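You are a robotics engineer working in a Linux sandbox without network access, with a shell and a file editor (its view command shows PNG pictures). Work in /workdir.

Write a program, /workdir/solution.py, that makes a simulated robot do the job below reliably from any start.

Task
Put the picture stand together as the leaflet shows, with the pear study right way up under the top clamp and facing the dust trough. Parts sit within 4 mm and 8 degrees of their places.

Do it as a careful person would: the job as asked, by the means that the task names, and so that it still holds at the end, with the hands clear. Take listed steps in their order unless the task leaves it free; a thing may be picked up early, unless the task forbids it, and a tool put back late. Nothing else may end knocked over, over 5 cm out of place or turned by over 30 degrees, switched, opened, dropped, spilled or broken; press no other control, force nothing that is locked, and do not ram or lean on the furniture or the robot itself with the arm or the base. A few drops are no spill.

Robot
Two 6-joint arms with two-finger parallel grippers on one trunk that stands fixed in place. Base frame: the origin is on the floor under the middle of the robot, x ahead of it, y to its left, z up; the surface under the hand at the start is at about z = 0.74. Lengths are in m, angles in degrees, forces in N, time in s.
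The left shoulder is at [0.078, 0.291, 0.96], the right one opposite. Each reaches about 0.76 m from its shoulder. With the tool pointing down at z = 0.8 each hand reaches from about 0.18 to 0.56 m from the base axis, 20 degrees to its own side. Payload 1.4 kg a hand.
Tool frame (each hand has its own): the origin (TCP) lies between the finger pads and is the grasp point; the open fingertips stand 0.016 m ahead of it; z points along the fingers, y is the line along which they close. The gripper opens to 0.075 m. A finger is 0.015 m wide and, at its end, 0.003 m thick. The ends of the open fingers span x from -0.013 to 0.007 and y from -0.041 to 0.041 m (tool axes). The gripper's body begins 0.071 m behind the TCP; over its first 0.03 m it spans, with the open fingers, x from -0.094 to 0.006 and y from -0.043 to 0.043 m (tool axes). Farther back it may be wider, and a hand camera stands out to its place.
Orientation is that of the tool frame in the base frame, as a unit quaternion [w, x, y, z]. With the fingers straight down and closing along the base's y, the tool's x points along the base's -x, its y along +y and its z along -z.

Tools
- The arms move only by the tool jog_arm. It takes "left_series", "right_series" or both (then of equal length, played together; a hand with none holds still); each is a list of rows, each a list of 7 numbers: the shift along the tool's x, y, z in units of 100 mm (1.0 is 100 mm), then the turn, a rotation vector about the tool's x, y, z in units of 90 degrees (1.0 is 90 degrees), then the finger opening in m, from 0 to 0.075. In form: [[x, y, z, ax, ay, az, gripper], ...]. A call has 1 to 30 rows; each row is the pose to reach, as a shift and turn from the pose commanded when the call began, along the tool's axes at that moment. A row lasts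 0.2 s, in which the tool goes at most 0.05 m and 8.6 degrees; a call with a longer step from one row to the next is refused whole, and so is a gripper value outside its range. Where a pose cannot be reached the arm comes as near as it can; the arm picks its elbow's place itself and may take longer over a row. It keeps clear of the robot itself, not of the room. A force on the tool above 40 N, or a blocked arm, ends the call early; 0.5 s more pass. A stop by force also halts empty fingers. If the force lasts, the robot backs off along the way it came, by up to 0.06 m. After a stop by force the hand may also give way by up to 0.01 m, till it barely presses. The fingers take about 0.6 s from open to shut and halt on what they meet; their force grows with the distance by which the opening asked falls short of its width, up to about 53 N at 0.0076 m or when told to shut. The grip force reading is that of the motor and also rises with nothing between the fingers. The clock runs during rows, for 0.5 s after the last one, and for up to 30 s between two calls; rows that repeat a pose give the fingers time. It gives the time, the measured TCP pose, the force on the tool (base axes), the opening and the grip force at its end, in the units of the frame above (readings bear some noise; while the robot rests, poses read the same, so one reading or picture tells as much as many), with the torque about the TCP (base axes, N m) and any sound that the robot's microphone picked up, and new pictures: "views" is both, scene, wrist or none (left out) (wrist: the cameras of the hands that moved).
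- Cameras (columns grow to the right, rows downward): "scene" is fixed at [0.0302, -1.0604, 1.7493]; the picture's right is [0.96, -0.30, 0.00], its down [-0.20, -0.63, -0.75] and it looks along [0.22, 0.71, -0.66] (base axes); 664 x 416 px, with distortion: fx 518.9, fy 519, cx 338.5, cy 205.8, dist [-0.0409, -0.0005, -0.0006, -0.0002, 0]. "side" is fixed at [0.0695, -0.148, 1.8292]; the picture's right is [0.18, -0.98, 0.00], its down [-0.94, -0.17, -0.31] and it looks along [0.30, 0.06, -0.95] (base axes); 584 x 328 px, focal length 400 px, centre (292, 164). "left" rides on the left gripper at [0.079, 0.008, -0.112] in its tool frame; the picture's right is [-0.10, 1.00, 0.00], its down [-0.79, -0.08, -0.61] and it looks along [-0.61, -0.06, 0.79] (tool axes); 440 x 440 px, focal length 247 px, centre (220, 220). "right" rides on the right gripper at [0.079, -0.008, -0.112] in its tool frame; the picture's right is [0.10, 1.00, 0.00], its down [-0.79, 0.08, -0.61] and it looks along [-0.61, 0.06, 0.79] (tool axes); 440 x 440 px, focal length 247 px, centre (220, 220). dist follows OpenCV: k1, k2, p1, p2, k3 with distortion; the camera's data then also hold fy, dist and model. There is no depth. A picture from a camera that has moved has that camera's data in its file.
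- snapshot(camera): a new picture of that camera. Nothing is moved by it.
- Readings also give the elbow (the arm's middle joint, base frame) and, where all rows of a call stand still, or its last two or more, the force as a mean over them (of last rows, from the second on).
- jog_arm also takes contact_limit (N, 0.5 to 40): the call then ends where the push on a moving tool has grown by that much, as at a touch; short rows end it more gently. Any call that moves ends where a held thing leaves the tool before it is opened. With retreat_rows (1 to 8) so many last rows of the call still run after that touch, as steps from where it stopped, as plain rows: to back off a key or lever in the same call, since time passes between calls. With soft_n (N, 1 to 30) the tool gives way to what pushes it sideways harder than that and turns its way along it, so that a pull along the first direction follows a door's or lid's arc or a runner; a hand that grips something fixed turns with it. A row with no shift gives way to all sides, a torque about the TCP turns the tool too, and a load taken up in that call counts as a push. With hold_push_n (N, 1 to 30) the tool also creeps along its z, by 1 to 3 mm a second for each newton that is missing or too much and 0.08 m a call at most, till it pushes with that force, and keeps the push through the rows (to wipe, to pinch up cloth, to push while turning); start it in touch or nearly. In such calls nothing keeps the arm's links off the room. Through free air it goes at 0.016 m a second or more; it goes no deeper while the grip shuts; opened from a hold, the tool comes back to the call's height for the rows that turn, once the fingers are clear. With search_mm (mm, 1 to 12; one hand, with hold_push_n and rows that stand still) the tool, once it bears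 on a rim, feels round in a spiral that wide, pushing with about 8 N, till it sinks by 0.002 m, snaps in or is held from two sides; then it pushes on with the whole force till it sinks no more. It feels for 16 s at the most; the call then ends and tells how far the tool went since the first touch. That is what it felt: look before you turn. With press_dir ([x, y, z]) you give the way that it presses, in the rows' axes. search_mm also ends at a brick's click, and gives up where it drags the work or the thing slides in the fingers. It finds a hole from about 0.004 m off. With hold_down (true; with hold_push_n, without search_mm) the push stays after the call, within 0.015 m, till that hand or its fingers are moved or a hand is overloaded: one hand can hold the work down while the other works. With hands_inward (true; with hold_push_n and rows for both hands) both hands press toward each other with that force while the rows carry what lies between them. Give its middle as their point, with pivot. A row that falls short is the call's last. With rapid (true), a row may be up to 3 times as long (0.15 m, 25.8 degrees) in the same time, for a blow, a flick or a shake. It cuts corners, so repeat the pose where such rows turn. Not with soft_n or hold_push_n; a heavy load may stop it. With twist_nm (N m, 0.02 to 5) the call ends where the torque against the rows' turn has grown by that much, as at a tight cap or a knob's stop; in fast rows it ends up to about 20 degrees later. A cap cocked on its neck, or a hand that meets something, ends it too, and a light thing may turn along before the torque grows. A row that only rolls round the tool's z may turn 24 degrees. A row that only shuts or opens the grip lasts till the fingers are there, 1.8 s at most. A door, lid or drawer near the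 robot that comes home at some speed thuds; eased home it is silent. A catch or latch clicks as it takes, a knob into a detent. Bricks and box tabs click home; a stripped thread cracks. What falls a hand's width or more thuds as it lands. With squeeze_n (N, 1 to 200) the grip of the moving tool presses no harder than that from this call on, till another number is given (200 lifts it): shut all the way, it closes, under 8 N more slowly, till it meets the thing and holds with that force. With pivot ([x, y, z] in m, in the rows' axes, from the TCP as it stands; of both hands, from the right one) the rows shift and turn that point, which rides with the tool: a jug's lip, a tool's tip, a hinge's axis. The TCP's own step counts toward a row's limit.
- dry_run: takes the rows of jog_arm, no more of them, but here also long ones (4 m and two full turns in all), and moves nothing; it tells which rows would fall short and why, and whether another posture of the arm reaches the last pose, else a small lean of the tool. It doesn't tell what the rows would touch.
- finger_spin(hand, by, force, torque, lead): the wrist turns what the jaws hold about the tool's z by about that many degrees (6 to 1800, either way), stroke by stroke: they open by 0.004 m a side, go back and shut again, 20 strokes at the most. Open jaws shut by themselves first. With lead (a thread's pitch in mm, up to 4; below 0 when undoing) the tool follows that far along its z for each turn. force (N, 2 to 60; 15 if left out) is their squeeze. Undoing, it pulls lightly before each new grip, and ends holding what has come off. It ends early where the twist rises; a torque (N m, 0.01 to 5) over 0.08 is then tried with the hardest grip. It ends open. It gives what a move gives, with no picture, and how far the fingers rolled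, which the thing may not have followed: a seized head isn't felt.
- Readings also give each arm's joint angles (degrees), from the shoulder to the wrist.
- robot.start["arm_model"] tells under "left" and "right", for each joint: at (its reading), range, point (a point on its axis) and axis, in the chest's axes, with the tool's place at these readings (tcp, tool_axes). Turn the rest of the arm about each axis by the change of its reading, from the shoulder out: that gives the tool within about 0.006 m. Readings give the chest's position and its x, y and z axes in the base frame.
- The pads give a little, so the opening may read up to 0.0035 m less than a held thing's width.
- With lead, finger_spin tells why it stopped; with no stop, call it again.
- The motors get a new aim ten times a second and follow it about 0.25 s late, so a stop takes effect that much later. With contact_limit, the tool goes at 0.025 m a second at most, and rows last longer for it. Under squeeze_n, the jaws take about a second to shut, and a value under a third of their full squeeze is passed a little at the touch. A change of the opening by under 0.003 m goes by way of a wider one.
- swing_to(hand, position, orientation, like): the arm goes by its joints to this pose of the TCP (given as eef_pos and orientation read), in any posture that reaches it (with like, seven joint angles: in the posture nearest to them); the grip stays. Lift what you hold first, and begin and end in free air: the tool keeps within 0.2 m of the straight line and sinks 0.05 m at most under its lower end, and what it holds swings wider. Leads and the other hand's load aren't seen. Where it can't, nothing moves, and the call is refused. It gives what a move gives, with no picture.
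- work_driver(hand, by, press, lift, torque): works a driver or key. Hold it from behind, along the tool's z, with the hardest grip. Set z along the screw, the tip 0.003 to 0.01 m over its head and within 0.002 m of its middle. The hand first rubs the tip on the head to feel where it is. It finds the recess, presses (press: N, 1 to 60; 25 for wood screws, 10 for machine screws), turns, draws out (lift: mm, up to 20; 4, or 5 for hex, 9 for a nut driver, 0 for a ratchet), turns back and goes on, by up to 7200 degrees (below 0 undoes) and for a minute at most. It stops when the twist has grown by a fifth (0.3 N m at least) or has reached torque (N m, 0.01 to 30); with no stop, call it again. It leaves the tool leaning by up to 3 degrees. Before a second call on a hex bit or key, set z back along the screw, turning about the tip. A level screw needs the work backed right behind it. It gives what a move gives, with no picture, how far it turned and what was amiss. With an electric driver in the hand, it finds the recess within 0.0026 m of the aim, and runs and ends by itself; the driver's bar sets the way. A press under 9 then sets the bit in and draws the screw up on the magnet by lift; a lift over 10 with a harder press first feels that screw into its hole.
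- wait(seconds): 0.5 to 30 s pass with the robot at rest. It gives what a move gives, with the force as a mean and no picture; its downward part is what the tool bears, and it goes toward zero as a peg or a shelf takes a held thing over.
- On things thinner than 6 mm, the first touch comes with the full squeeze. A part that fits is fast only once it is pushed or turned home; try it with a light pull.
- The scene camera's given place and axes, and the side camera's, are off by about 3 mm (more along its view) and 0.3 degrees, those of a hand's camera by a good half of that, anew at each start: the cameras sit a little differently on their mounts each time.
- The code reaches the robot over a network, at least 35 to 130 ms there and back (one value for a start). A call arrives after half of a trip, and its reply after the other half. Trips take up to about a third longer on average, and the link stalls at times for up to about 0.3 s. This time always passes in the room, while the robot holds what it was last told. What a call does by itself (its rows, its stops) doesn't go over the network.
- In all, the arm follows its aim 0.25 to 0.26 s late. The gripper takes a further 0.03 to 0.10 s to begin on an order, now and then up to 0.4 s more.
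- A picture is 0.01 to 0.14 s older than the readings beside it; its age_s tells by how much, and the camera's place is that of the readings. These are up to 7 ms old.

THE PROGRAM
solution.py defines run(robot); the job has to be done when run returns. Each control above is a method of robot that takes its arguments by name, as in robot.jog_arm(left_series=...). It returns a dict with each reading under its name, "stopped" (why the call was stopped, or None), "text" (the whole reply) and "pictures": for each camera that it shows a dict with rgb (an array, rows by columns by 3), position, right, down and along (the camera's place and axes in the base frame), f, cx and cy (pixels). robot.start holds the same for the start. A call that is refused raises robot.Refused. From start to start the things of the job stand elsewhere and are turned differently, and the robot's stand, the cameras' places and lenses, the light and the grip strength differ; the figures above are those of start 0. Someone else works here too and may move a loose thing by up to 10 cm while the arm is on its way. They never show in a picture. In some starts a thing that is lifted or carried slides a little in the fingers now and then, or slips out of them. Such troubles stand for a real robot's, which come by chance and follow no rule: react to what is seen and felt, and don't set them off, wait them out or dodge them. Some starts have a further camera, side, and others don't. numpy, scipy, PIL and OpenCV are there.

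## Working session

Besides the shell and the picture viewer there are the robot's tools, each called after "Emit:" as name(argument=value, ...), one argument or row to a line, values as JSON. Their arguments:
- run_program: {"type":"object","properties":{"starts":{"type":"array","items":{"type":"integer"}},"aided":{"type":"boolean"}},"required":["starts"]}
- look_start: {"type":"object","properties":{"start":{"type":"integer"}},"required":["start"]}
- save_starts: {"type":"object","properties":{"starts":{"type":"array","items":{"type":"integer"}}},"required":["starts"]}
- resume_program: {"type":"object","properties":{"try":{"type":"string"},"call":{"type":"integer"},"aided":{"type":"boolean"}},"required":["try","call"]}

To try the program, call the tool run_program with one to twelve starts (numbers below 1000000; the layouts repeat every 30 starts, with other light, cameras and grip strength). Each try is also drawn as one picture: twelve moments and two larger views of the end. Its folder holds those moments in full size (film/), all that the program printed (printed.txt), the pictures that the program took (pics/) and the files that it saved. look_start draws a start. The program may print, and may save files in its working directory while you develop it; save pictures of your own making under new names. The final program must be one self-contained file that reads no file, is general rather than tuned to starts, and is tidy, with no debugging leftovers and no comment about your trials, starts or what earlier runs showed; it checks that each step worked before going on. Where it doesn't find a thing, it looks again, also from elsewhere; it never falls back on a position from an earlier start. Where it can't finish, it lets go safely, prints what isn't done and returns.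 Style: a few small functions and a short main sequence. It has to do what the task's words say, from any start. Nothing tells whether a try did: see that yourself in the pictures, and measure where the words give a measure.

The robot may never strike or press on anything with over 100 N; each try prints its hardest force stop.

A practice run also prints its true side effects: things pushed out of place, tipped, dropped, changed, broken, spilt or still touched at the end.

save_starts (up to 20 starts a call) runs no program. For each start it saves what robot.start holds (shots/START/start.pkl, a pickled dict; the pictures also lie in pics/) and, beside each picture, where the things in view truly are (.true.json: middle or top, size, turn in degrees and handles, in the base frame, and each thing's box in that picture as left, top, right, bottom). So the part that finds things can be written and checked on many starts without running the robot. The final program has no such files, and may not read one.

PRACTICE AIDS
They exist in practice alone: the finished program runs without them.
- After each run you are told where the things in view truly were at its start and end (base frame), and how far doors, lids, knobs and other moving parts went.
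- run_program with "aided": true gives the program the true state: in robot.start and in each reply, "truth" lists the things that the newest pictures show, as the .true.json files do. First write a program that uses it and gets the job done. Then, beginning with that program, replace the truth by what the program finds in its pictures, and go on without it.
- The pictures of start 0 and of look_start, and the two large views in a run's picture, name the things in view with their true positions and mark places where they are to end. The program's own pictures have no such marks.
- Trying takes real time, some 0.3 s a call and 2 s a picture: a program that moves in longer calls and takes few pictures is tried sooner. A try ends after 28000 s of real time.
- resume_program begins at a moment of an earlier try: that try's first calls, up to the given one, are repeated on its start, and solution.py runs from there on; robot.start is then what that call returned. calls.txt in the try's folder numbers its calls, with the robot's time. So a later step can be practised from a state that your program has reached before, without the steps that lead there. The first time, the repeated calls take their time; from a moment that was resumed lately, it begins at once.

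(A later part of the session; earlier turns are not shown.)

```bash
cd /workdir && cat src/p1_geometry.py src/p2_parts.py src/p3_arm.py
```

```text
"""Puts the picture stand together: uprights, ledge, dust trough, pear study, top clamp.

Box models of the parts are fitted to the edges in the hand cameras' pictures, which gives both
the parts' poses and the hands' true poses. A planner picks hand and grasp for each part and
passes it to the other hand where needed. The free hand watches each fitting from the side.
Poses are 4 x 4 matrices, lengths in m, joint angles in degrees.
"""
from contextlib import suppress
from copy import copy
from itertools import product
from operator import itemgetter

import cv2
import numpy as np
from scipy.linalg import block_diag
from scipy.optimize import linprog
from scipy.spatial.distance import cdist
from scipy.spatial.transform import Rotation

MM, DEG = 0.001, np.pi / 180
X, Y, Z = np.eye(3)
RANDOM = np.random.default_rng(0)
first = itemgetter(0)


class Trouble(Exception):
    """A step did not go as planned."""


# ---------------------------------------------------------------- poses

def twist(v):
    """The pose(s) given by a shift and a rotation vector."""
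    v = np.asarray(v, float)
    T = np.tile(np.eye(4), v.shape[:-1] + (1, 1))
    T[..., :3, 3] = v[..., :3]
    if v[..., 3:].any():
        R = Rotation.from_rotvec(v[..., 3:].reshape(-1, 3)).as_matrix()
        T[..., :3, :3] = R.reshape(v.shape[:-1] + (3, 3))
    return T


def untwist(T):
    return np.concatenate([T[..., :3, 3], Rotation.from_matrix(T[..., :3, :3]).as_rotvec()], -1)


def shift(p):
    return twist(np.concatenate([p, np.zeros_like(p)], -1))


def slide(axis, lengths):
    return shift(np.multiply.outer(lengths, axis))


def turn(axis, degrees):
    v = np.multiply.outer(degrees, axis) * DEG
    return twist(np.concatenate([np.zeros_like(v), v], -1))


def random_poses(low, high, count):
    return twist(np.c_[RANDOM.uniform(low, high, (count, 3)), Rotation.random(count, RANDOM).as_rotvec()])


def inv(T):
    return np.linalg.inv(T)


def rotate(T, vectors):
    return vectors @ np.swapaxes(T[..., :3, :3], -1, -2)


def apply(T, points):
    return rotate(T, points) + T[..., None, :3, 3]


def norm(v):
    return np.sqrt(np.einsum("...i,...i", v, v))


def unit(v):
    return v / (norm(v)[..., None] + 1e-12)


def apart(A, B):
    """Distance and angle (degrees) between poses."""
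    v = untwist(inv(A) @ B)
    return norm(v[..., :3]), norm(v[..., 3:]) / DEG


def spread(mm, degrees):
    """Standard deviations of a pose, along and about its three axes."""
    return np.r_[np.ones(3) * mm * MM, np.ones(3) * degrees * DEG]


# ---------------------------------------------------------------- shapes of the things

def box(x0, x1, y0, y1, z0, z1):
    return np.array([[x0, y0, z0], [x1, y1, z1]]) * MM


def posts(x, ys, side, z0, z1):
    return [box(x - side / 2, x + side / 2, y - side / 2, y + side / 2, z0, z1) for y in ys]


def carve(solid, hole):
    """The boxes that are left of one box when another is cut out of it."""
    if (np.minimum(solid[1], hole[1]) <= np.maximum(solid[0], hole[0])).any():
        return [solid]
    solid, pieces = solid.copy(), []
    for axis, end in product((1, 0, 2), (0, 1)):
        if solid[0, axis] < hole[end, axis] < solid[1, axis]:
            pieces.append(solid.copy())
            pieces[-1][1 - end, axis] = solid[end, axis] = hole[end, axis]
    return pieces


def box_distance(boxes, points):
    return np.min([norm(points - np.clip(points, low, high)) for low, high in boxes], 0)


def box_crossed(boxes, eyes, points):
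    eyes, slope = eyes[..., None, :], 1 / (points - eyes + 1e-12)[..., None, :]
    a, b = (boxes[:, 0] - eyes) * slope, (boxes[:, 1] - eyes) * slope
    near, far = np.minimum(a, b).max(-1), np.maximum(a, b).min(-1)
    return ((near < far) & (near < 1) & (far > 0)).any(-1)


class Shape:
    """A solid made of boxes, with points strewn along its edges and the ways up in which it may lie."""

    def __init__(self, solids, holes=(), rests=turn(Y, [0, 180, 90, 270])):
        for hole in holes:
            solids = [piece for solid in solids for piece in carve(solid, hole)]
        self.boxes, self.rests = np.array(solids), rests
        self.bounds = np.array([self.boxes[:, 0].min(0), self.boxes[:, 1].max(0)])
        self.corners = np.array(list(product(*self.bounds.T)))
        points, axis, steps = self.box_edges()
        axes = np.eye(3)
        quarters = np.array([a * axes[axis - 1] + b * axes[axis - 2] for a in (-1, 1) for b in (-1, 1)])
        filled = box_distance(self.boxes, points + 0.1 * MM * quarters) == 0
        edge = filled.sum(0) % 2 == 1
        self.points, self.along = points[edge], (axes[axis] * steps)[edge]
        self.outward = -(quarters * filled[..., None]).sum(0)[edge]

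    def body(self):
        """Random points in the solid, many of them on its outside."""
        points = np.clip(RANDOM.uniform(*self.bounds + [[-0.01], [0.01]], (2000, 3)), *self.bounds)
        return points[box_distance(self.boxes, points) == 0]

    def box_edges(self):
        rows = []
        for bounds, axis in product(self.boxes, range(3)):
            low, high = bounds[:, axis]
            step = 12 * MM if high - low > 0.28 else 4 * MM
            values = list(bounds.T)
            values[axis] = np.arange(np.ceil((low + MM) / step), (high - MM) / step) * step
            rows += product(*values, [axis], [step])
        rows = np.unique(np.round(rows, 6), axis=0)
        return rows[:, :3], rows[:, 3].astype(int), rows[:, 4:]


# Sizes in mm. In each shape x runs from the stand's front to its back and z is up.
BOARD = Shape([box(-150, 150, -380, 380, -10, 0), box(60, 100, -365, -165, 0, 22)]
              + posts(105, (220, 310), 35.6, 0, 30)
              + [box(x - 30, x + 30, y - 4.5, y + 4.5, 0, z) for x, z in ((-100, 8), (0, 18)) for y in (180, 340)],
              posts(105, (220, 310), 20.4, 4, 30) + [box(76.5, 83.5, -357, -173, 4, 22)])
FOOT = Shape([box(-75, 75, -125, 125, 0, 22)] + posts(30, (-85, 85), 35, 22, 58),
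             posts(30, (-85, 85), 18.8, 22, 58) + [box(-59.3, -16.7, -91.2, 91.2, 16, 22)], turn(Y, [0]))
UPRIGHT = Shape(posts(0, (0,), 18, -30, 190), rests=turn(X, [90, 0]))
LEDGE = Shape([box(-25, 25, -108, 108, -10, 10)],
              posts(9, (-85, 85), 19, -10, 10) + [box(-16, -10, -91.2, 91.2, 2, 10)])
TROUGH = Shape([box(-20, 20, -90, 90, -11, 11)], [box(-18, 18, -88, 88, -9, 11)])
STUDY = Shape([box(-2.5, 2.5, -90, 90, -65, 65)], rests=turn(Y, [90]))
CLAMP = Shape([box(-25, 25, -108, 108, 0, 14), box(-25, -1, -55, 55, -12, 0)], posts(9, (-85, 85), 19, 0, 14))
TABLE = Shape([box(195, 1000, -1000, 1000, 700, 740)])
TRUNK = Shape([box(-300, 150, -445, 445, 805, 835), box(-300, 120, -445, 445, 700, 805)]
              + posts(60, (-300, 300), 90, 835, 930) + posts(-60, (0,), 100, 835, 1700))
LEAFLET = Shape([box(0, 100, -310, 270, 0, 320)])
TABLE_TOP, BOARD_TOP = 0.74, 0.75


class Thing:
    """A shape with a pose, which rides on its parent: another thing, a hand or nothing."""

    def __init__(self, name, shape, parent=None, at=None):
        self.name, self.shape, self.parent = name, shape, parent
        self.local = None if at is None else shift(np.array(at) * MM)

    @property
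    def pose(self):
        return self.parent.pose @ self.local if self.parent else self.local

    @property
    def pivot(self):
        """The frame about which the thing is apt to shift: the fingers if it is held."""
        return self.parent.pose if self.held else self.pose

    @property
    def held(self):
        return isinstance(self.parent, Arm)

    def put(self, pose, parent=None):
        self.parent, self.local = parent, inv(parent.pose) @ pose if parent else pose

    def nudge(self, v):
        self.put(self.pivot @ twist(v) @ inv(self.pivot) @ self.pose, self.parent)

    def chain(self):
        return [self] + (self.parent.chain() if self.parent else [])

    def distance(self, points):
        points = apply(inv(self.pose), points)
        distance = box_distance(self.shape.bounds[None], points)
        near = distance < 0.07
        distance[near] = box_distance(self.shape.boxes, points[near])
        return distance

    def hides(self, eyes, points):
        eyes, points = np.broadcast_arrays(apply(inv(self.pose), eyes), apply(inv(self.pose), points))
        hidden = box_crossed(self.shape.bounds[None], eyes, points)
        hidden[hidden] = box_crossed(self.shape.boxes, eyes[hidden], points[hidden])
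        return hidden


PEDESTAL = Thing("pedestal", Shape([box(-300, 168, -450, 450, 795, 853)]), at=0 * Z)  # as the cameras see it
# ---------------------------------------------------------------- the arms

UPPER_ARM, FOREARM, FOREARM_BEND, WRIST, SHOULDER_OUT = 0.264, 0.2523, 13.76, 0.074, 0.02
WRIST_TO_TOOL = np.array([0.044, 0.0, 0.1663])
# Degrees by which a moving joint trails its aim: in any case, and per m of the hand's lever.
FRICTION, LEVER_FRICTION = np.array([0.3, -0.1, 0, 0.5, 0.6, 0.55]), 2.7
STIFFNESS = np.array([80, 80, 80, 10, 10, 10]) * DEG  # N m per degree
WIDE_OPEN, NO_LOAD = 0.075, (0 * Z, 0 * Z)
# Standard deviations of what lies between readings and truth. Per joint: offset, sag under the
# hand's weight, gain and play; last the shifts of the shoulder and of the camera.
ARM_ERRORS = np.array([[3, 3, 3, 4, 2.5, 2.5], [1, 1, 1, 8, 8, 1], [0.006] * 6,
                       [0.12, 0.1, 0.1, 0.2, 0.25, 0.2], np.array([25, 25, 5, 1.5, 1.5, 1.5]) * MM])
FINGER = [(0.016, -0.005, 0.003), (0.004, -0.013, 0.005), (-0.008, -0.023, 0.007), (-0.024, -0.036, 0.013),
          (-0.04, -0.052, 0.02), (-0.06, -0.092, 0.0245)]  # sections: z, x of the back edge, thickness
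HAND_BALLS = np.array([(x, y, -0.084, 0.024) for x in (-0.008, -0.044, -0.08) for y in (-0.027, 0, 0.027)]
                      + [(-0.044, 0, z, 0.037) for z in (-0.115, -0.145, -0.175)]
                      + [(x, 0, -0.125, 0.014) for x in (0.005, 0.03, 0.055)] + [(0.087, 0, -0.123, 0.026)])
LINK_BALLS = [np.array([(0, 0, z, 0.05) for z in (0.14, 0.2, 0.264)]),
              np.array([(-0.03, 0, 0.06, 0.05), (-0.02, 0, 0.12, 0.045), (-0.01, 0, 0.18, 0.045), (0, 0, 0.25, 0.048)]),
              np.array([(-0.058, 0, 0.074, 0.048), (-0.03, 0, 0.03, 0.04)])]


def hand_balls(opening):
    """Balls (x, y, z, radius) that fill a hand, in its tool frame."""
    fingers = [(x, side * thick / 2, min(z, 0.0145), thick / 2) for z, back, thick in FINGER
               for x in np.linspace(back + thick / 2, 0.008 - thick / 2, 3) for side in (-1, 1)]
    outward = np.vstack([np.sign(fingers) * [0, 0.5, 0, 0], 0 * HAND_BALLS])
    return np.vstack([fingers, HAND_BALLS]) + np.multiply.outer(opening, outward)


def ball_gap(points, radii, others, other_radii):
    """The least gap between two sets of balls; the first set may come in many poses."""
    chunks = np.array_split(points.reshape(-1, 3), points.size // 6000 + 1)
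    gaps = np.concatenate([(cdist(chunk, others) - other_radii).min(1) for chunk in chunks])
    return (gaps.reshape(points.shape[:-1]) - radii).min(-1)


def arm_balls(links, opening):
    """Centres and radii of balls that fill a whole arm."""
    centres = [apply(link, balls[..., :3]) for link, balls in zip(links, LINK_BALLS + [hand_balls(opening)])]
    return np.concatenate(centres, -2), np.vstack(LINK_BALLS + [hand_balls(0)])[:, 3]


def leeway(links, opening, other_links):
    """The room that is left before the robot, going by its readings, refuses to come nearer to itself."""
    (centres, radii), others = arm_balls(links, opening), arm_balls(other_links, 0)[0]
    margins, big = np.r_[np.full(7, 0.028), 0.005, 0.005, np.full(len(radii) - 9, -0.008)], radii > 0.02
    return np.minimum((box_distance(TRUNK.boxes, centres) - radii - np.maximum(margins, 0.022)).min(-1),
                      ball_gap(centres[..., big, :], (radii + margins)[big], others[big], (radii + margins)[big]))


class Linkage:
    """An arm's kinematics, with a running estimate of how it differs from its readings."""

    def __init__(self, name, start):
        model = start["arm_model"][name]
        self.sign = -1 if name == "left" else 1
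        self.base = np.add(start["chest position"], model["point"][0][:2] + model["point"][1][2:])
        self.limits = np.delete(model["range"], 2, 0).T
        self.errors, self.doubt = np.zeros((5, 6)), np.diag(ARM_ERRORS.ravel() ** 2)

    def links(self, q):
        """Frames of the upper arm, forearm, wrist and tool."""
        q = np.moveaxis(q, -1, 0)
        upper = shift(self.base) @ turn(Z, self.sign * q[0]) @ slide(X, SHOULDER_OUT) @ turn(Y, q[1])
        fore = upper @ slide(Z, UPPER_ARM) @ turn(Y, q[2] - FOREARM_BEND)
        wrist = fore @ slide(Z, FOREARM) @ turn(Y, q[3] + FOREARM_BEND)
        hand = wrist @ slide(Z, WRIST) @ turn(X, self.sign * (q[4] - 90)) @ turn(Z, self.sign * q[5])
        return upper, fore, wrist, hand @ shift(WRIST_TO_TOOL)

    def solve(self, T):
        """Joint angles for tool pose(s), and the reach that is left to spare."""
        R = T[..., :3, :3]
        x, y, z = np.moveaxis(T[..., :3, 3] - R @ WRIST_TO_TOOL - self.base, -1, 0)
        yaw = np.arctan2(y, x)
        out, side, up = np.moveaxis(turn(Z, -yaw / DEG)[..., :3, :3] @ R, (-2, -1), (0, 1))
        pitch = np.arctan2(out[2], up[2]) % (2 * np.pi)
        r, h = np.hypot(x, y) - SHOULDER_OUT - WRIST * np.sin(pitch), z - WRIST * np.cos(pitch)
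        bend = np.arccos(np.clip((r * r + h * h - UPPER_ARM ** 2 - FOREARM ** 2) / (2 * UPPER_ARM * FOREARM), -1, 1))
        shoulder = np.arctan2(r, h) - np.arctan2(FOREARM * np.sin(bend), UPPER_ARM + FOREARM * np.cos(bend))
        elbow = bend + FOREARM_BEND * DEG
        q = [self.sign * yaw, shoulder, elbow, pitch - shoulder - elbow,
             np.arccos(np.clip(self.sign * side[2], -1, 1)), self.sign * np.arctan2(side[0], side[1])]
        return np.stack(q, -1) / DEG, UPPER_ARM + FOREARM - np.hypot(r, h)

    def jacobian(self, q):
        """The tool's motion in its own frame for one degree of each joint."""
        return untwist(inv(self.links(q)[3]) @ self.links(q + 0.01 * np.eye(6))[3]).T / 0.01

    def error_terms(self, q):
        """How much of its offset, sag, gain and play shows in each joint at these angles."""
        upper, fore, wrist, tool = self.links(q)
        weight, levers = apply(tool, HAND_BALLS[9:10, :3])[..., 0, :], np.zeros_like(q)
        for joint, frame in enumerate((upper, fore, wrist, wrist @ slide(Z, WRIST) @ turn(Z, 90)), 1):
            levers[..., joint] = np.cross(frame[..., :3, 1], weight - frame[..., :3, 3])[..., 2]
        return np.stack([np.ones_like(q), levers, q - self.limits.mean(0), np.ones_like(q)], -2)

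    def joint_errors(self, q):
        return (self.error_terms(q) * self.errors[:4]).sum(-2)

    def true_links(self, q):
        links = [shift(self.errors[4, :3]) @ link for link in self.links(q + self.joint_errors(q))]
        return links[:3] + [links[3] @ shift(self.errors[4, 3:])]

    def reach(self, T):
        """The readings at which the tool is truly at pose(s) T, and the margin to the arm's limits."""
        q, spare = self.solve(shift(-self.errors[4, :3]) @ T @ shift(-self.errors[4, 3:]))
        q = q - self.joint_errors(q)
        margins = np.minimum(q - self.limits[0], self.limits[1] - q) - [0, 0, 0, 0, 12, 0]
        return q, np.minimum(margins.min(-1), np.minimum(spare / MM, q[..., 2] - FOREARM_BEND - 10))

    def error_effects(self, q):
        """The tool's motion for one unit of each of the arm's errors."""
        J, tool = self.jacobian(q + self.joint_errors(q)), self.true_links(q)[3]
        shifts = np.vstack([np.hstack([tool[:3, :3].T, np.eye(3)]), np.zeros((3, 6))])
        return np.hstack([J * terms for terms in self.error_terms(q)] + [shifts])

    def tool_doubt(self, q):
        effects = self.error_effects(q)
        return effects @ self.doubt @ effects.T + np.diag(spread(0.1, 0.03) ** 2)

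    def learn(self, q, seen, seen_doubt):
        """Kalman update from the tool's pose as the camera has found it."""
        before = self.tool_doubt(q)
        gain = self.doubt @ self.error_effects(q).T @ inv(before)
        for _ in range(2):
            self.errors += (gain @ untwist(inv(self.true_links(q)[3]) @ seen)).reshape(5, 6)
        self.doubt -= gain @ (before - seen_doubt) @ gain.T

    def forget_play(self, travel):
        keep = np.ones((5, 6))
        keep[3] = 0.95 * np.exp(-travel / 4)
        self.errors *= keep
        self.doubt = self.doubt * np.outer(keep, keep) + np.diag(((1 - keep ** 2) * ARM_ERRORS ** 2).ravel())


class Eye:
    """A camera; `pose` is that of the frame which carries it."""

    def __init__(self, name, picture, carrier=None):
        camera = shift(picture["position"])
        camera[:3, :3] = Rotation.from_matrix(np.c_[picture["right"], picture["down"], picture["along"]]).as_matrix()
        self.name, self.pose = name, camera if carrier is None else carrier
        self.mount, self.size = inv(self.pose) @ camera, picture["rgb"].shape[:2]
        self.focal, self.centre = picture["f"], np.array([picture["cx"], picture["cy"]]) - 0.5

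    @property
    def camera(self):
        return self.pose @ self.mount

    @property
    def pivot(self):
        return self.pose

    def nudge(self, v):
        self.pose = self.pose @ twist(v)

    def chain(self):
        return [self]

    def pose_doubt(self):
        return np.diag(spread(4, 0.4) ** 2)

    def pixels(self, points):
        """Where points of the camera's frame show in its picture."""
        return points[..., :2] / np.maximum(points[..., 2:], MM) * self.focal + self.centre

    def field(self):
        return np.ones(self.size, np.uint8)


class Arm(Linkage, Eye):
    """Moves one arm; `q` are its readings and `pose` is where its tool truly is."""

    def __init__(self, robot, name, pair):
        Linkage.__init__(self, name, robot.start)
        self.robot, self.name, self.pair, self.grip = robot, name, pair, WIDE_OPEN
        self.trim, self.load = np.zeros(6), NO_LOAD
        self.restart(robot.start)
        Eye.__init__(self, name, robot.start["pictures"][name], self.pose)

    def pose_doubt(self):
        return self.tool_doubt(self.q)

    def bulk(self):
        return arm_balls(self.true_links(self.q), self.opening)

    def field(self):
        """The pixels of the hand's camera that its own gripper leaves free."""
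        field, sections = super().field(), zip(FINGER, FINGER[1:] + [(-0.074, -0.094, 0.0245)])
        hulls = [[(x, side * (self.opening / 2 + y), z) for z, back, thick in pair for x in (0.008, back) for y in (0, thick)]
                 for pair in sections for side in (-1, 1)]
        for hull in hulls + [list(product((0.008, -0.094), (-0.043, 0.043), (-0.063, -0.125)))]:
            outline = self.pixels(apply(inv(self.mount), np.array(hull)))
            cv2.fillConvexPoly(field, cv2.convexHull(outline.round().astype(np.int32)), 0)
        return field

    def read(self, reply):
        rotation = Rotation.from_quat(np.roll(reply[self.name + "_orientation"], -1))
        self.q = self.solve(twist(np.r_[reply[self.name + "_eef_pos"], rotation.as_rotvec()]))[0]
        self.opening = reply[self.name + "_gripper_width"]
        self.pose = self.true_links(self.q)[3]

    def restart(self, reply):
        """Takes the measured pose as the commanded one, as the robot does at first and after a stop."""
        self.read(reply)
        self.aim, self.lean = self.links(self.q)[3], np.zeros(6)

    def send(self, aims):
        """Plays poses as rows, cutting steps that are too long for a row."""
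        poses = [self.aim]
        for aim in aims:
            step = untwist(inv(poses[-1]) @ aim)
            count = int(max(norm(step[:3]) / 0.047, norm(step[3:]) / (8.2 * DEG))) + 1
            poses += list(poses[-1] @ twist(np.outer(np.arange(1, count + 1) / count, step)))
        poses = np.array(poses[1:])
        while len(poses):
            within_half_turn = np.cumprod(apart(self.aim, poses[:30])[1] < 165).sum()
            (batch, poses), before = np.split(poses, [within_half_turn]), self.q
            rows = np.c_[untwist(inv(self.aim) @ batch) / spread(100, 90), np.full(len(batch), self.grip)]
            series = {self.name + "_series": rows.tolist()}
            if "would fall short" in self.robot.dry_run(**series)["text"]:
                log("SOUND  ", self.robot.dry_run(**series)["text"].split("(", 1)[1], self.solve(batch[-1])[0])  # DEV
                raise Trouble(f"the {self.name} arm may not go there")
            reply = self.robot.jog_arm(**series)
            self.read(reply)
            self.forget_play(np.abs(self.q - before))
            self.aim = batch[-1]
            if reply["stopped"] or "out of reach" in reply["text"]:
                for arm in self.pair if reply["stopped"] else [self]:
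                    arm.restart(reply)
                raise Trouble(reply["stopped"] or f"the {self.name} arm fell short")

    def lead(self, q, force, at):
        """By how many degrees the aims must lead the soft joints for a force (N) at a point of the tool."""
        J = self.jacobian(q).T / DEG
        return rotate(self.links(q)[3], J[:, :3] + np.cross(J[:, 3:], at)) @ force / STIFFNESS

    def follow(self, path, push=0 * Z, at=0 * Z):
        """Goes through joint angles, making up for friction and load; a point of the tool may push."""
        aims, last = [], self.q
        for q, force in zip(path, np.broadcast_to(push, (len(path), 3))):
            self.lean, last = np.clip(self.lean + (q - last) / 0.25, -1, 1), q
            friction = FRICTION + LEVER_FRICTION * np.abs(self.error_terms(q)[1])
            aims.append(q + self.lean * friction + self.trim + self.lead(q, force, at) + self.lead(q, *self.load))
        self.send(self.links(np.clip(aims + aims[-1:], self.limits[0] + 0.3, self.limits[1] - 0.3))[3])

    def glide(self, goal, pace=0.012, **options):
        """Goes straight to a pose, by `pace` m a row."""
        step = untwist(inv(self.pose) @ goal)
        count = int(max(norm(step[:3]), 0.2 * norm(step[3:])) / pace) + 1
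        path, margin = self.reach(self.pose @ twist(np.outer(np.arange(1, count + 1) / count, step)))
        if margin.min() < -3 or np.abs(np.diff(np.vstack([self.q, path]), axis=0)).max() > 30:
            raise Trouble("a straight move is out of reach")
        self.follow(path, **options)

    def settle(self, goal, within=1.5 * MM, points=np.zeros((1, 3)), tries=4):
        """Glides to a pose through free air and trims until points of the tool frame are there."""
        for _ in range(tries):
            self.glide(goal)
            if norm(apply(goal, points) - apply(self.pose, points)).max() < within:
                return
            self.trim = np.clip(self.trim + 0.4 * (self.reach(goal)[0] - self.q), -3, 3)

    def relax(self):
        """Stays where it is without pressing on anything."""
        self.lean, self.trim = np.zeros((2, 6))
        self.follow([self.q])

        self.grip = opening
        self.send([self.aim])
```

```bash
cd /workdir && cat src/p4_vision.py
```

```text
# ---------------------------------------------------------------- seeing

SPOTS = np.mgrid[0.14:0.68:4 * MM, -0.76:0.6:4 * MM, BOARD_TOP + 0.02:1][..., 0].transpose(1, 2, 0)
HEADINGS = turn(Z, np.arange(0, 180, 5))


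def lookup(image, uv, *layer):
    index = np.clip(uv + 0.5, 0, np.array(image.shape[:-3:-1]) - 1).astype(int)
    return image[(*layer, index[..., 1], index[..., 0])]


def open_field(eye, arms):
    """The pixels of a camera that no arm covers."""
    field = eye.field()
    for centres, radii in (arm.bulk() for arm in arms if arm is not eye):
        for centre, radius in zip(apply(inv(eye.camera), centres), radii):
            if centre[2] > 0.4 * norm(centre):
                cv2.circle(field, eye.pixels(centre).astype(int).tolist(), int(radius / centre[2] * eye.focal), 0, -1)
    return cv2.erode(field, np.ones((9, 9), np.uint8), borderValue=0) > 0


class View:
    """A picture from a camera, taken where it is now."""

    def __init__(self, eye, arms, picture):
        self.eye, self.field, self.ignored = eye, open_field(eye, arms), []
        self.rgb = picture["rgb"].astype(np.float32)
        if "dist" in picture:
            lens = np.c_[np.eye(3, 2) * eye.focal, np.r_[eye.centre, 1]]
            self.rgb = cv2.undistort(self.rgb, lens, np.array(picture["dist"], float))
        smooth = cv2.GaussianBlur(self.rgb, (0, 0), 0.7)
        dx, dy = cv2.Sobel(smooth, -1, 1, 0) / 8, cv2.Sobel(smooth, -1, 0, 1) / 8
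        cosine, sine = (dx * dx - dy * dy).sum(-1), (2 * dx * dy).sum(-1)
        contrast = np.sqrt(np.hypot(cosine, sine)) / (smooth.mean(-1) + 40)
        strength, angle = np.clip((contrast - 0.015) / (contrast + 0.04), 0, 1), np.arctan2(sine, cosine)
        layers = [strength * self.field * np.exp(4 * np.cos(angle - k * np.pi / 6) - 4) for k in range(12)]
        self.edges = {0: (255 * np.array(layers)).astype(np.uint8)}

    def agreement(self, poses, points, along, blur):
        """How well edge points lie on like-running edges, for each of their poses in the world."""
        if blur not in self.edges:
            disc = cv2.getStructuringElement(cv2.MORPH_ELLIPSE, (blur | 1, blur | 1))
            layers = np.array([cv2.GaussianBlur(cv2.dilate(layer, disc), (0, 0), 0.5 * blur) for layer in self.edges[0]])
            self.edges[blur] = ((layers - layers.mean(0)) * self.field).astype(np.int16)
        poses = (inv(self.eye.camera) @ poses).astype(np.float32)
        points, along = apply(poses, points.astype(np.float32)), rotate(poses, along.astype(np.float32))
        run = along[..., :2] * points[..., 2:] - points[..., :2] * along[..., 2:]
        layer = np.round(np.arctan2(run[..., 0], -run[..., 1]) * 12 / np.pi).astype(int) % 12
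        return lookup(self.edges[blur], self.eye.pixels(points), layer) / 255

    def outline(self, thing, things):
        """The thing's edge points that should show, and their directions, in the world."""
        shape, pose, camera = thing.shape, thing.pose, self.eye.camera
        points = apply(pose, shape.points + 0.2 * MM * shape.outward)
        uv, onward = self.eye.pixels(apply(inv(camera), np.array([points, points + rotate(pose, shape.along)])))
        spaced, far_enough = norm(onward - uv) > 2.5 * ranks(len(uv)), norm(points - camera[:3, 3]) > 0.065
        shown = np.flatnonzero(lookup(self.field, uv) & spaced & far_enough)
        for other in things + [PEDESTAL]:
            shown = shown[~other.hides(camera[:3, 3], points[shown])]
        return apply(pose, shape.points[shown]), rotate(pose, shape.along[shown])

    def without(self, things):
        """The same view with the things' edges blanked out."""
        view, field = copy(self), self.field.astype(np.uint8)
        for points, along in (self.outline(thing, things) for thing in things):
            ends = self.eye.pixels(apply(inv(self.eye.camera), np.stack([points - 0.7 * along, points + 0.7 * along], 1)))
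            cv2.polylines(field, list(ends.round().astype(np.int32)), False, 0, 3)
        view.field, view.edges = field > 0, {0: self.edges[0] * field}
        return view

    def face_colours(self, study):
        """Rows of height, red, green and blue for spots that show on the study's front."""
        spots = np.mgrid[-2.5:-2, -80:81:4, -48:49:4].reshape(3, -1).T * MM
        uv = self.eye.pixels(apply(inv(self.eye.camera) @ study.pose, spots))
        facing = unit(spots - (inv(study.pose) @ self.eye.camera)[:3, 3])[:, 0] > 0.2
        return np.c_[spots[:, 2], lookup(self.rgb.transpose(2, 0, 1), uv, slice(3)).T][lookup(self.field, uv) & facing]

    def open_spots(self, things):
        """Which spots over the table show, and in front of none of the things."""
        eye, uv = self.eye.camera[:3, 3], self.eye.pixels(apply(inv(self.eye.camera), SPOTS))
        ground = eye + (SPOTS - eye) * (eye[2] - BOARD_TOP - MM) / (eye[2] - SPOTS[..., 2:])
        return lookup(self.field, uv) & ~np.any([thing.hides(eye, ground) for thing in things + [PEDESTAL]], 0)

    def misses(self, points, along, reach):
        """Per edge point: pixels to the nearest edge, its weight, and pixels per m of motion."""
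        camera = self.eye.camera
        points, along = apply(inv(camera), points), rotate(inv(camera), along)
        run = unit(along[:, :2] * points[:, 2:] - points[:, :2] * along[:, 2:])
        across, steps = run[:, ::-1] * [-1, 1], np.arange(-reach - 1, reach + 1.1, 0.5)
        line = self.eye.pixels(points)[:, None] + steps[:, None] * across[:, None]
        colours = sum(cv2.remap(self.rgb, (line + k * run[:, None]).astype(np.float32), None, cv2.INTER_CUBIC)
                      for k in (-1, 0, 1)) / 3
        change = norm(colours[:, 2:] - colours[:, :-2])
        before, here, after = change[:, :-2], change[:, 1:-1], change[:, 2:]
        peak = (here >= before) & (here > after) & lookup(self.field, line[:, 2:-2])
        contrast = peak * here / (colours[:, 2:-2].mean(-1) + 40)
        offsets = steps[2:-2] + 0.25 * peak * (before - after) / np.minimum(before - 2 * here + after, -1e-6)
        best = np.arange(len(points)), (contrast / (contrast + 0.15) * np.exp(-(offsets / reach) ** 2)).argmax(1)
        weight = np.clip((contrast[best] - 0.025) / 0.06, 0, 1) / (1 + (3 * offsets[best] / reach) ** 2)
        slope = np.c_[across, -(across * points[:, :2]).sum(1) / points[:, 2]] * self.eye.focal / points[:, 2:]
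        return offsets[best], weight, rotate(camera, slope)


def search(score, doubt, blurs, count=500):
    """Narrows a random cloud of small motions down to the one that scores best."""
    root, kept, width = np.linalg.cholesky(doubt), np.zeros((1, 6)), 1.3
    for blur in blurs:
        picks = kept[RANDOM.integers(len(kept), size=(3, count))]
        cloud = np.vstack([kept, picks[0] + 0.5 * (picks[1] - picks[2]) + width * RANDOM.normal(size=(count, 6))]).clip(-4, 4)
        merit = score(twist(cloud @ root.T), blur) - 0.002 * (cloud ** 2).sum(1)
        kept, width = cloud[np.argsort(-merit)[:25]], width * 0.45
    return root @ kept[0]


def ranks(count):
    """Numbers from 0 to 1 by which a row of points can be thinned out evenly."""
    return np.arange(count) * 0.618034 % 1


def thinned(points, along, count):
    some = np.argsort((ranks(len(points)) + RANDOM.random()) % 1)[:count]
    return points[some], along[some]


def align_eye(view, things, landmarks):
    """Roughly corrects a camera's pose, so that things at known places fit its picture."""
    eye, outlines = view.eye, [view.outline(thing, things) for thing in landmarks]
    points, along = thinned(*map(np.vstack, zip(*outlines)), 200)
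    doubt, tool = eye.pose_doubt(), eye.pose
    blurs, count = ((14, 10, 8, 6, 4, 2, 2), 1500) if doubt[3:, 3:].trace() > (1.5 * DEG) ** 2 else ((4, 2, 2), 200)
    if len(points) > 60:
        eye.nudge(search(lambda moves, blur: view.agreement(tool @ inv(tool @ moves), points, along, blur).mean(-1),
                         doubt, blurs, count))


def align_thing(views, things, thing, slack):
    """Roughly corrects a thing's pose, within its slack."""
    outlines = [(view, *thinned(*view.outline(thing, things), 120)) for view in views]
    outlines, pivot = [outline for outline in outlines if len(outline[1]) > 20], thing.pivot

    def score(moves, blur):
        return np.mean([view.agreement(pivot @ moves @ inv(pivot), *edges, blur).mean(-1) for view, *edges in outlines], 0)

    if outlines:
        thing.nudge(search(score, np.diag(slack ** 2), (8, 6, 4, 2, 2, 0)))


def refine(views, things, priors, fitted=None):
    """Fits hands and things, each drawn to a prior pose as far as its doubt says; gives the doubts left."""
    slots = {node: slice(6 * k, 6 * k + 6) for k, node in enumerate(priors)}
    moved = np.hstack([untwist(inv(node.pivot) @ node.pose @ inv(pose) @ node.pivot) for node, (pose, _) in priors.items()])
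    prior = inv(block_diag(*(doubt for _, doubt in priors.values())))
    outlines = [(view, thing, inv(thing.pose), *view.outline(thing, things))
                for view in views for thing in fitted or things if thing not in view.ignored]
    for reach in (4, 3, 2.5, 2, 1.5, 1.5):
        normal, pull = prior.copy(), -prior @ moved
        for view, thing, undo, points, along in (outline for outline in outlines if len(outline[3])):
            points, along = apply(thing.pose @ undo, points), rotate(thing.pose @ undo, along)
            offsets, weight, slope = view.misses(points, along, reach)
            J = np.zeros((len(points), len(moved)))
            for node, sign in [(view.eye, -1)] + [(node, 1) for node in thing.chain()]:
                if node in slots:
                    back = inv(node.pivot)
                    J[:, slots[node]] += sign * np.c_[rotate(back, slope), np.cross(apply(back, points), rotate(back, slope))]
            normal += J.T @ (J * weight[:, None])
            pull += J.T @ (weight * offsets)
        step = np.linalg.solve(normal, pull)
        moved += step
        for node, slot in slots.items():
            node.nudge(step[slot])
    return {node: inv(normal)[slot, slot] for node, slot in slots.items()}


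def edge_weights(views, things, subjects):
    """For each of the subjects' edge points that should show: how well a picture bears it out, and its direction."""
    outlines = [(view, *view.outline(thing, things)) for view in views for thing in subjects]
    rows = np.vstack([np.c_[view.misses(points, along, 2.5)[1], unit(along)] for view, points, along in outlines if len(points)]
                     + [np.zeros((15, 4))])
    return rows[:, 0], rows[:, 1:]


def support(views, things, subjects):
    return edge_weights(views, things, subjects)[0].mean()


def presence(views, things, subjects):
    """Like support, but for the direction of edges that fares worst: a bar may have moved along itself."""
    weights, along = edge_weights(views, things, subjects)
    runs = rotate(inv(subjects[0].pose), along) ** 2
    return min(weights.mean(), *(weights @ runs + 6) / (runs.sum(0) + 10))


def match(views, things, thing, guess, slack):
    """Fits a thing from a guess; gives how much of its outline then shows, what share, and its pose."""
    thing.put(guess, thing.parent)
    align_thing(views, things, thing, slack)
    refine(views, things, {thing: (guess, np.diag(slack ** 2))}, [thing])
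    weights = edge_weights(views, things, [thing])[0]
    return (weights - 0.45).sum(), weights.mean(), thing.pose


def distinct(poses, count):
    """The first few poses that are neither alike nor alike but for half a turn."""
    found = []
    while len(poses) and len(found) < count:
        found.append(poses[0])
        distance, angle = apart(poses[0], poses)
        poses = poses[(distance > 0.06) | (np.abs(angle - 90) < 70)]
    return found


def likeliest(view, poses, points, along):
    """The poses, best first, in which edge points agree best with a picture."""
    for sample, kept in ((80, 8000), (400, 4000)):
        edges = thinned(points, along, sample)
        merit = np.hstack([view.agreement(some, *edges, 4).mean(-1) for some in np.array_split(poses, 10)])
        poses = poses[np.argsort(-merit)[:kept]]
    return poses


def stray_edges(views, things):
    """For each heading, a map of the level edges that none of the things accounts for."""
    seen = np.array([view.open_spots(things) for view in views])
    return [sum(seen * [view.agreement(np.eye(4), SPOTS, heading[None, :3, 1], 4) for view in views]) / (sum(seen) + 1)
            for heading in HEADINGS]


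def sightings(edges, corners):
    """Likely places and headings on the table for a box with these corners: all four sides must show."""
    half, merits = np.ptp(corners, axis=0) / 2, []
    for k, heading in enumerate(HEADINGS):
        around = rotate(inv(heading), SPOTS[:75, :75] - SPOTS[37, 37])
        sides = [cv2.filter2D(edges[k - axis * len(edges) // 2], -1, side / side.sum(), borderType=cv2.BORDER_CONSTANT)
                 for axis, sign in product((0, 1), (-1, 1))
                 for side in [(np.abs(around) < half + 2 * MM).all(-1) & (sign * around[..., axis] > half[axis] - 2 * MM)]]
        merits.append(np.mean(sides, 0) + np.min(sides, 0))
    heading, row, column = np.unravel_index(np.argsort(-np.array(merits), None)[:20000], np.shape(merits))
    return distinct(shift(SPOTS[row, column]) @ HEADINGS[heading], 5)


def dropped(shape, pose, things):
    """The pose in which a shape would come to lie on the things if it were let fall from this one."""
    body = rotate(pose, shape.body())
    levels = np.arange(TABLE_TOP, TABLE_TOP + 0.07, 2 * MM)[:, None]
    columns = (body + pose[:3, 3]) * (X + Y) + levels[..., None] * Z
    ground = np.max([np.where(thing.distance(columns) < 0.9 * MM, levels, TABLE_TOP) for thing in things], (0, 1))
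    rise = np.c_[np.ones(len(body)), body[:, 1], -body[:, 0]]
    height, *tilt = linprog(rise.mean(0), -rise, body[:, 2] - ground, bounds=[(0, 1), (-0.5, 0.5), (-0.5, 0.5)]).x
    return twist(np.r_[pose[:2, 3], height, tilt, 0]) @ shift(-pose[:3, 3]) @ pose


def match_lying(views, things, thing, rest, spot, roll=None):
    """Fits a thing that lies at a spot either way round: as it would come to rest, or else rolled by an angle."""
    guesses = spot @ shift(RANDOM.normal(0, [2 * MM, 6 * MM, 0])) @ turn(Y, roll or 0) @ turn(Z, [0, 180]) @ rest
    if roll is None:
        guesses = [dropped(thing.shape, guess, things) for guess in guesses]
    twin, slack = copy(thing), spread(*np.abs([(4, 6, 1.2), (0.8, 3, 2)] @ rest[:3, :3]))
    score, _, pose = max((match(views, things + [twin], twin, guess, slack) for guess in guesses), key=first)
    return score, thing, rest, pose @ inv(rest)


def tumbled(views, shape, place):
    """The likeliest pose of a shape that has fallen near a place and may lean on anything."""
    sizes, count = np.ptp(shape.bounds, axis=0), 8000
    poses = twist(RANDOM.normal(np.r_[place, 0 * Z], spread((30, 30, 0), (20, 20, 0)), (count, 6)))
    poses = poses @ turn(Z, RANDOM.uniform(0, 360, count)) @ RANDOM.choice(shape.rests, count) @ shift(-shape.bounds.mean(0))
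    for blur in (10, 8, 6, 4, 4, 2, 2):
        lowest = apply(poses, shape.corners)[..., 2].min(1)
        poses = slide(Z, np.clip(lowest, TABLE_TOP, BOARD_TOP) - lowest) @ poses
        edges = thinned(shape.points, shape.along, 400 // blur)
        best = poses[np.argsort(-sum(view.agreement(poses, *edges, blur).mean(-1) for view in views))[:10 * blur]]
        steps = RANDOM.normal(0, blur * spread(0.3 + 12 * sizes, 0.3 + 12 * sizes), (15, len(best), 6))
        poses = np.vstack(best @ twist(steps * np.linspace(0, 1, 15)[:, None, None]))
    return best[0]


def picture_turn(height, red, green, blue):
    """The half turn, if any, that puts the yellow-green pears in front and the light cloth below them."""
    if min((height > 0.02).sum(), (height < -0.02).sum()) < 120:
        return None
    yellow, light = (green - blue) / (green + blue + 10), red + green + blue
    log("picture", len(height), round(np.ptp(np.percentile(yellow, [30, 95])), 2), round(np.corrcoef(height, light)[0, 1], 2))  # DEV
    if np.ptp(np.percentile(yellow, [30, 95])) < 0.12:
        return turn(Z, 180)
    return turn(X, 180) if np.corrcoef(height, light)[0, 1] > 0 else None
```

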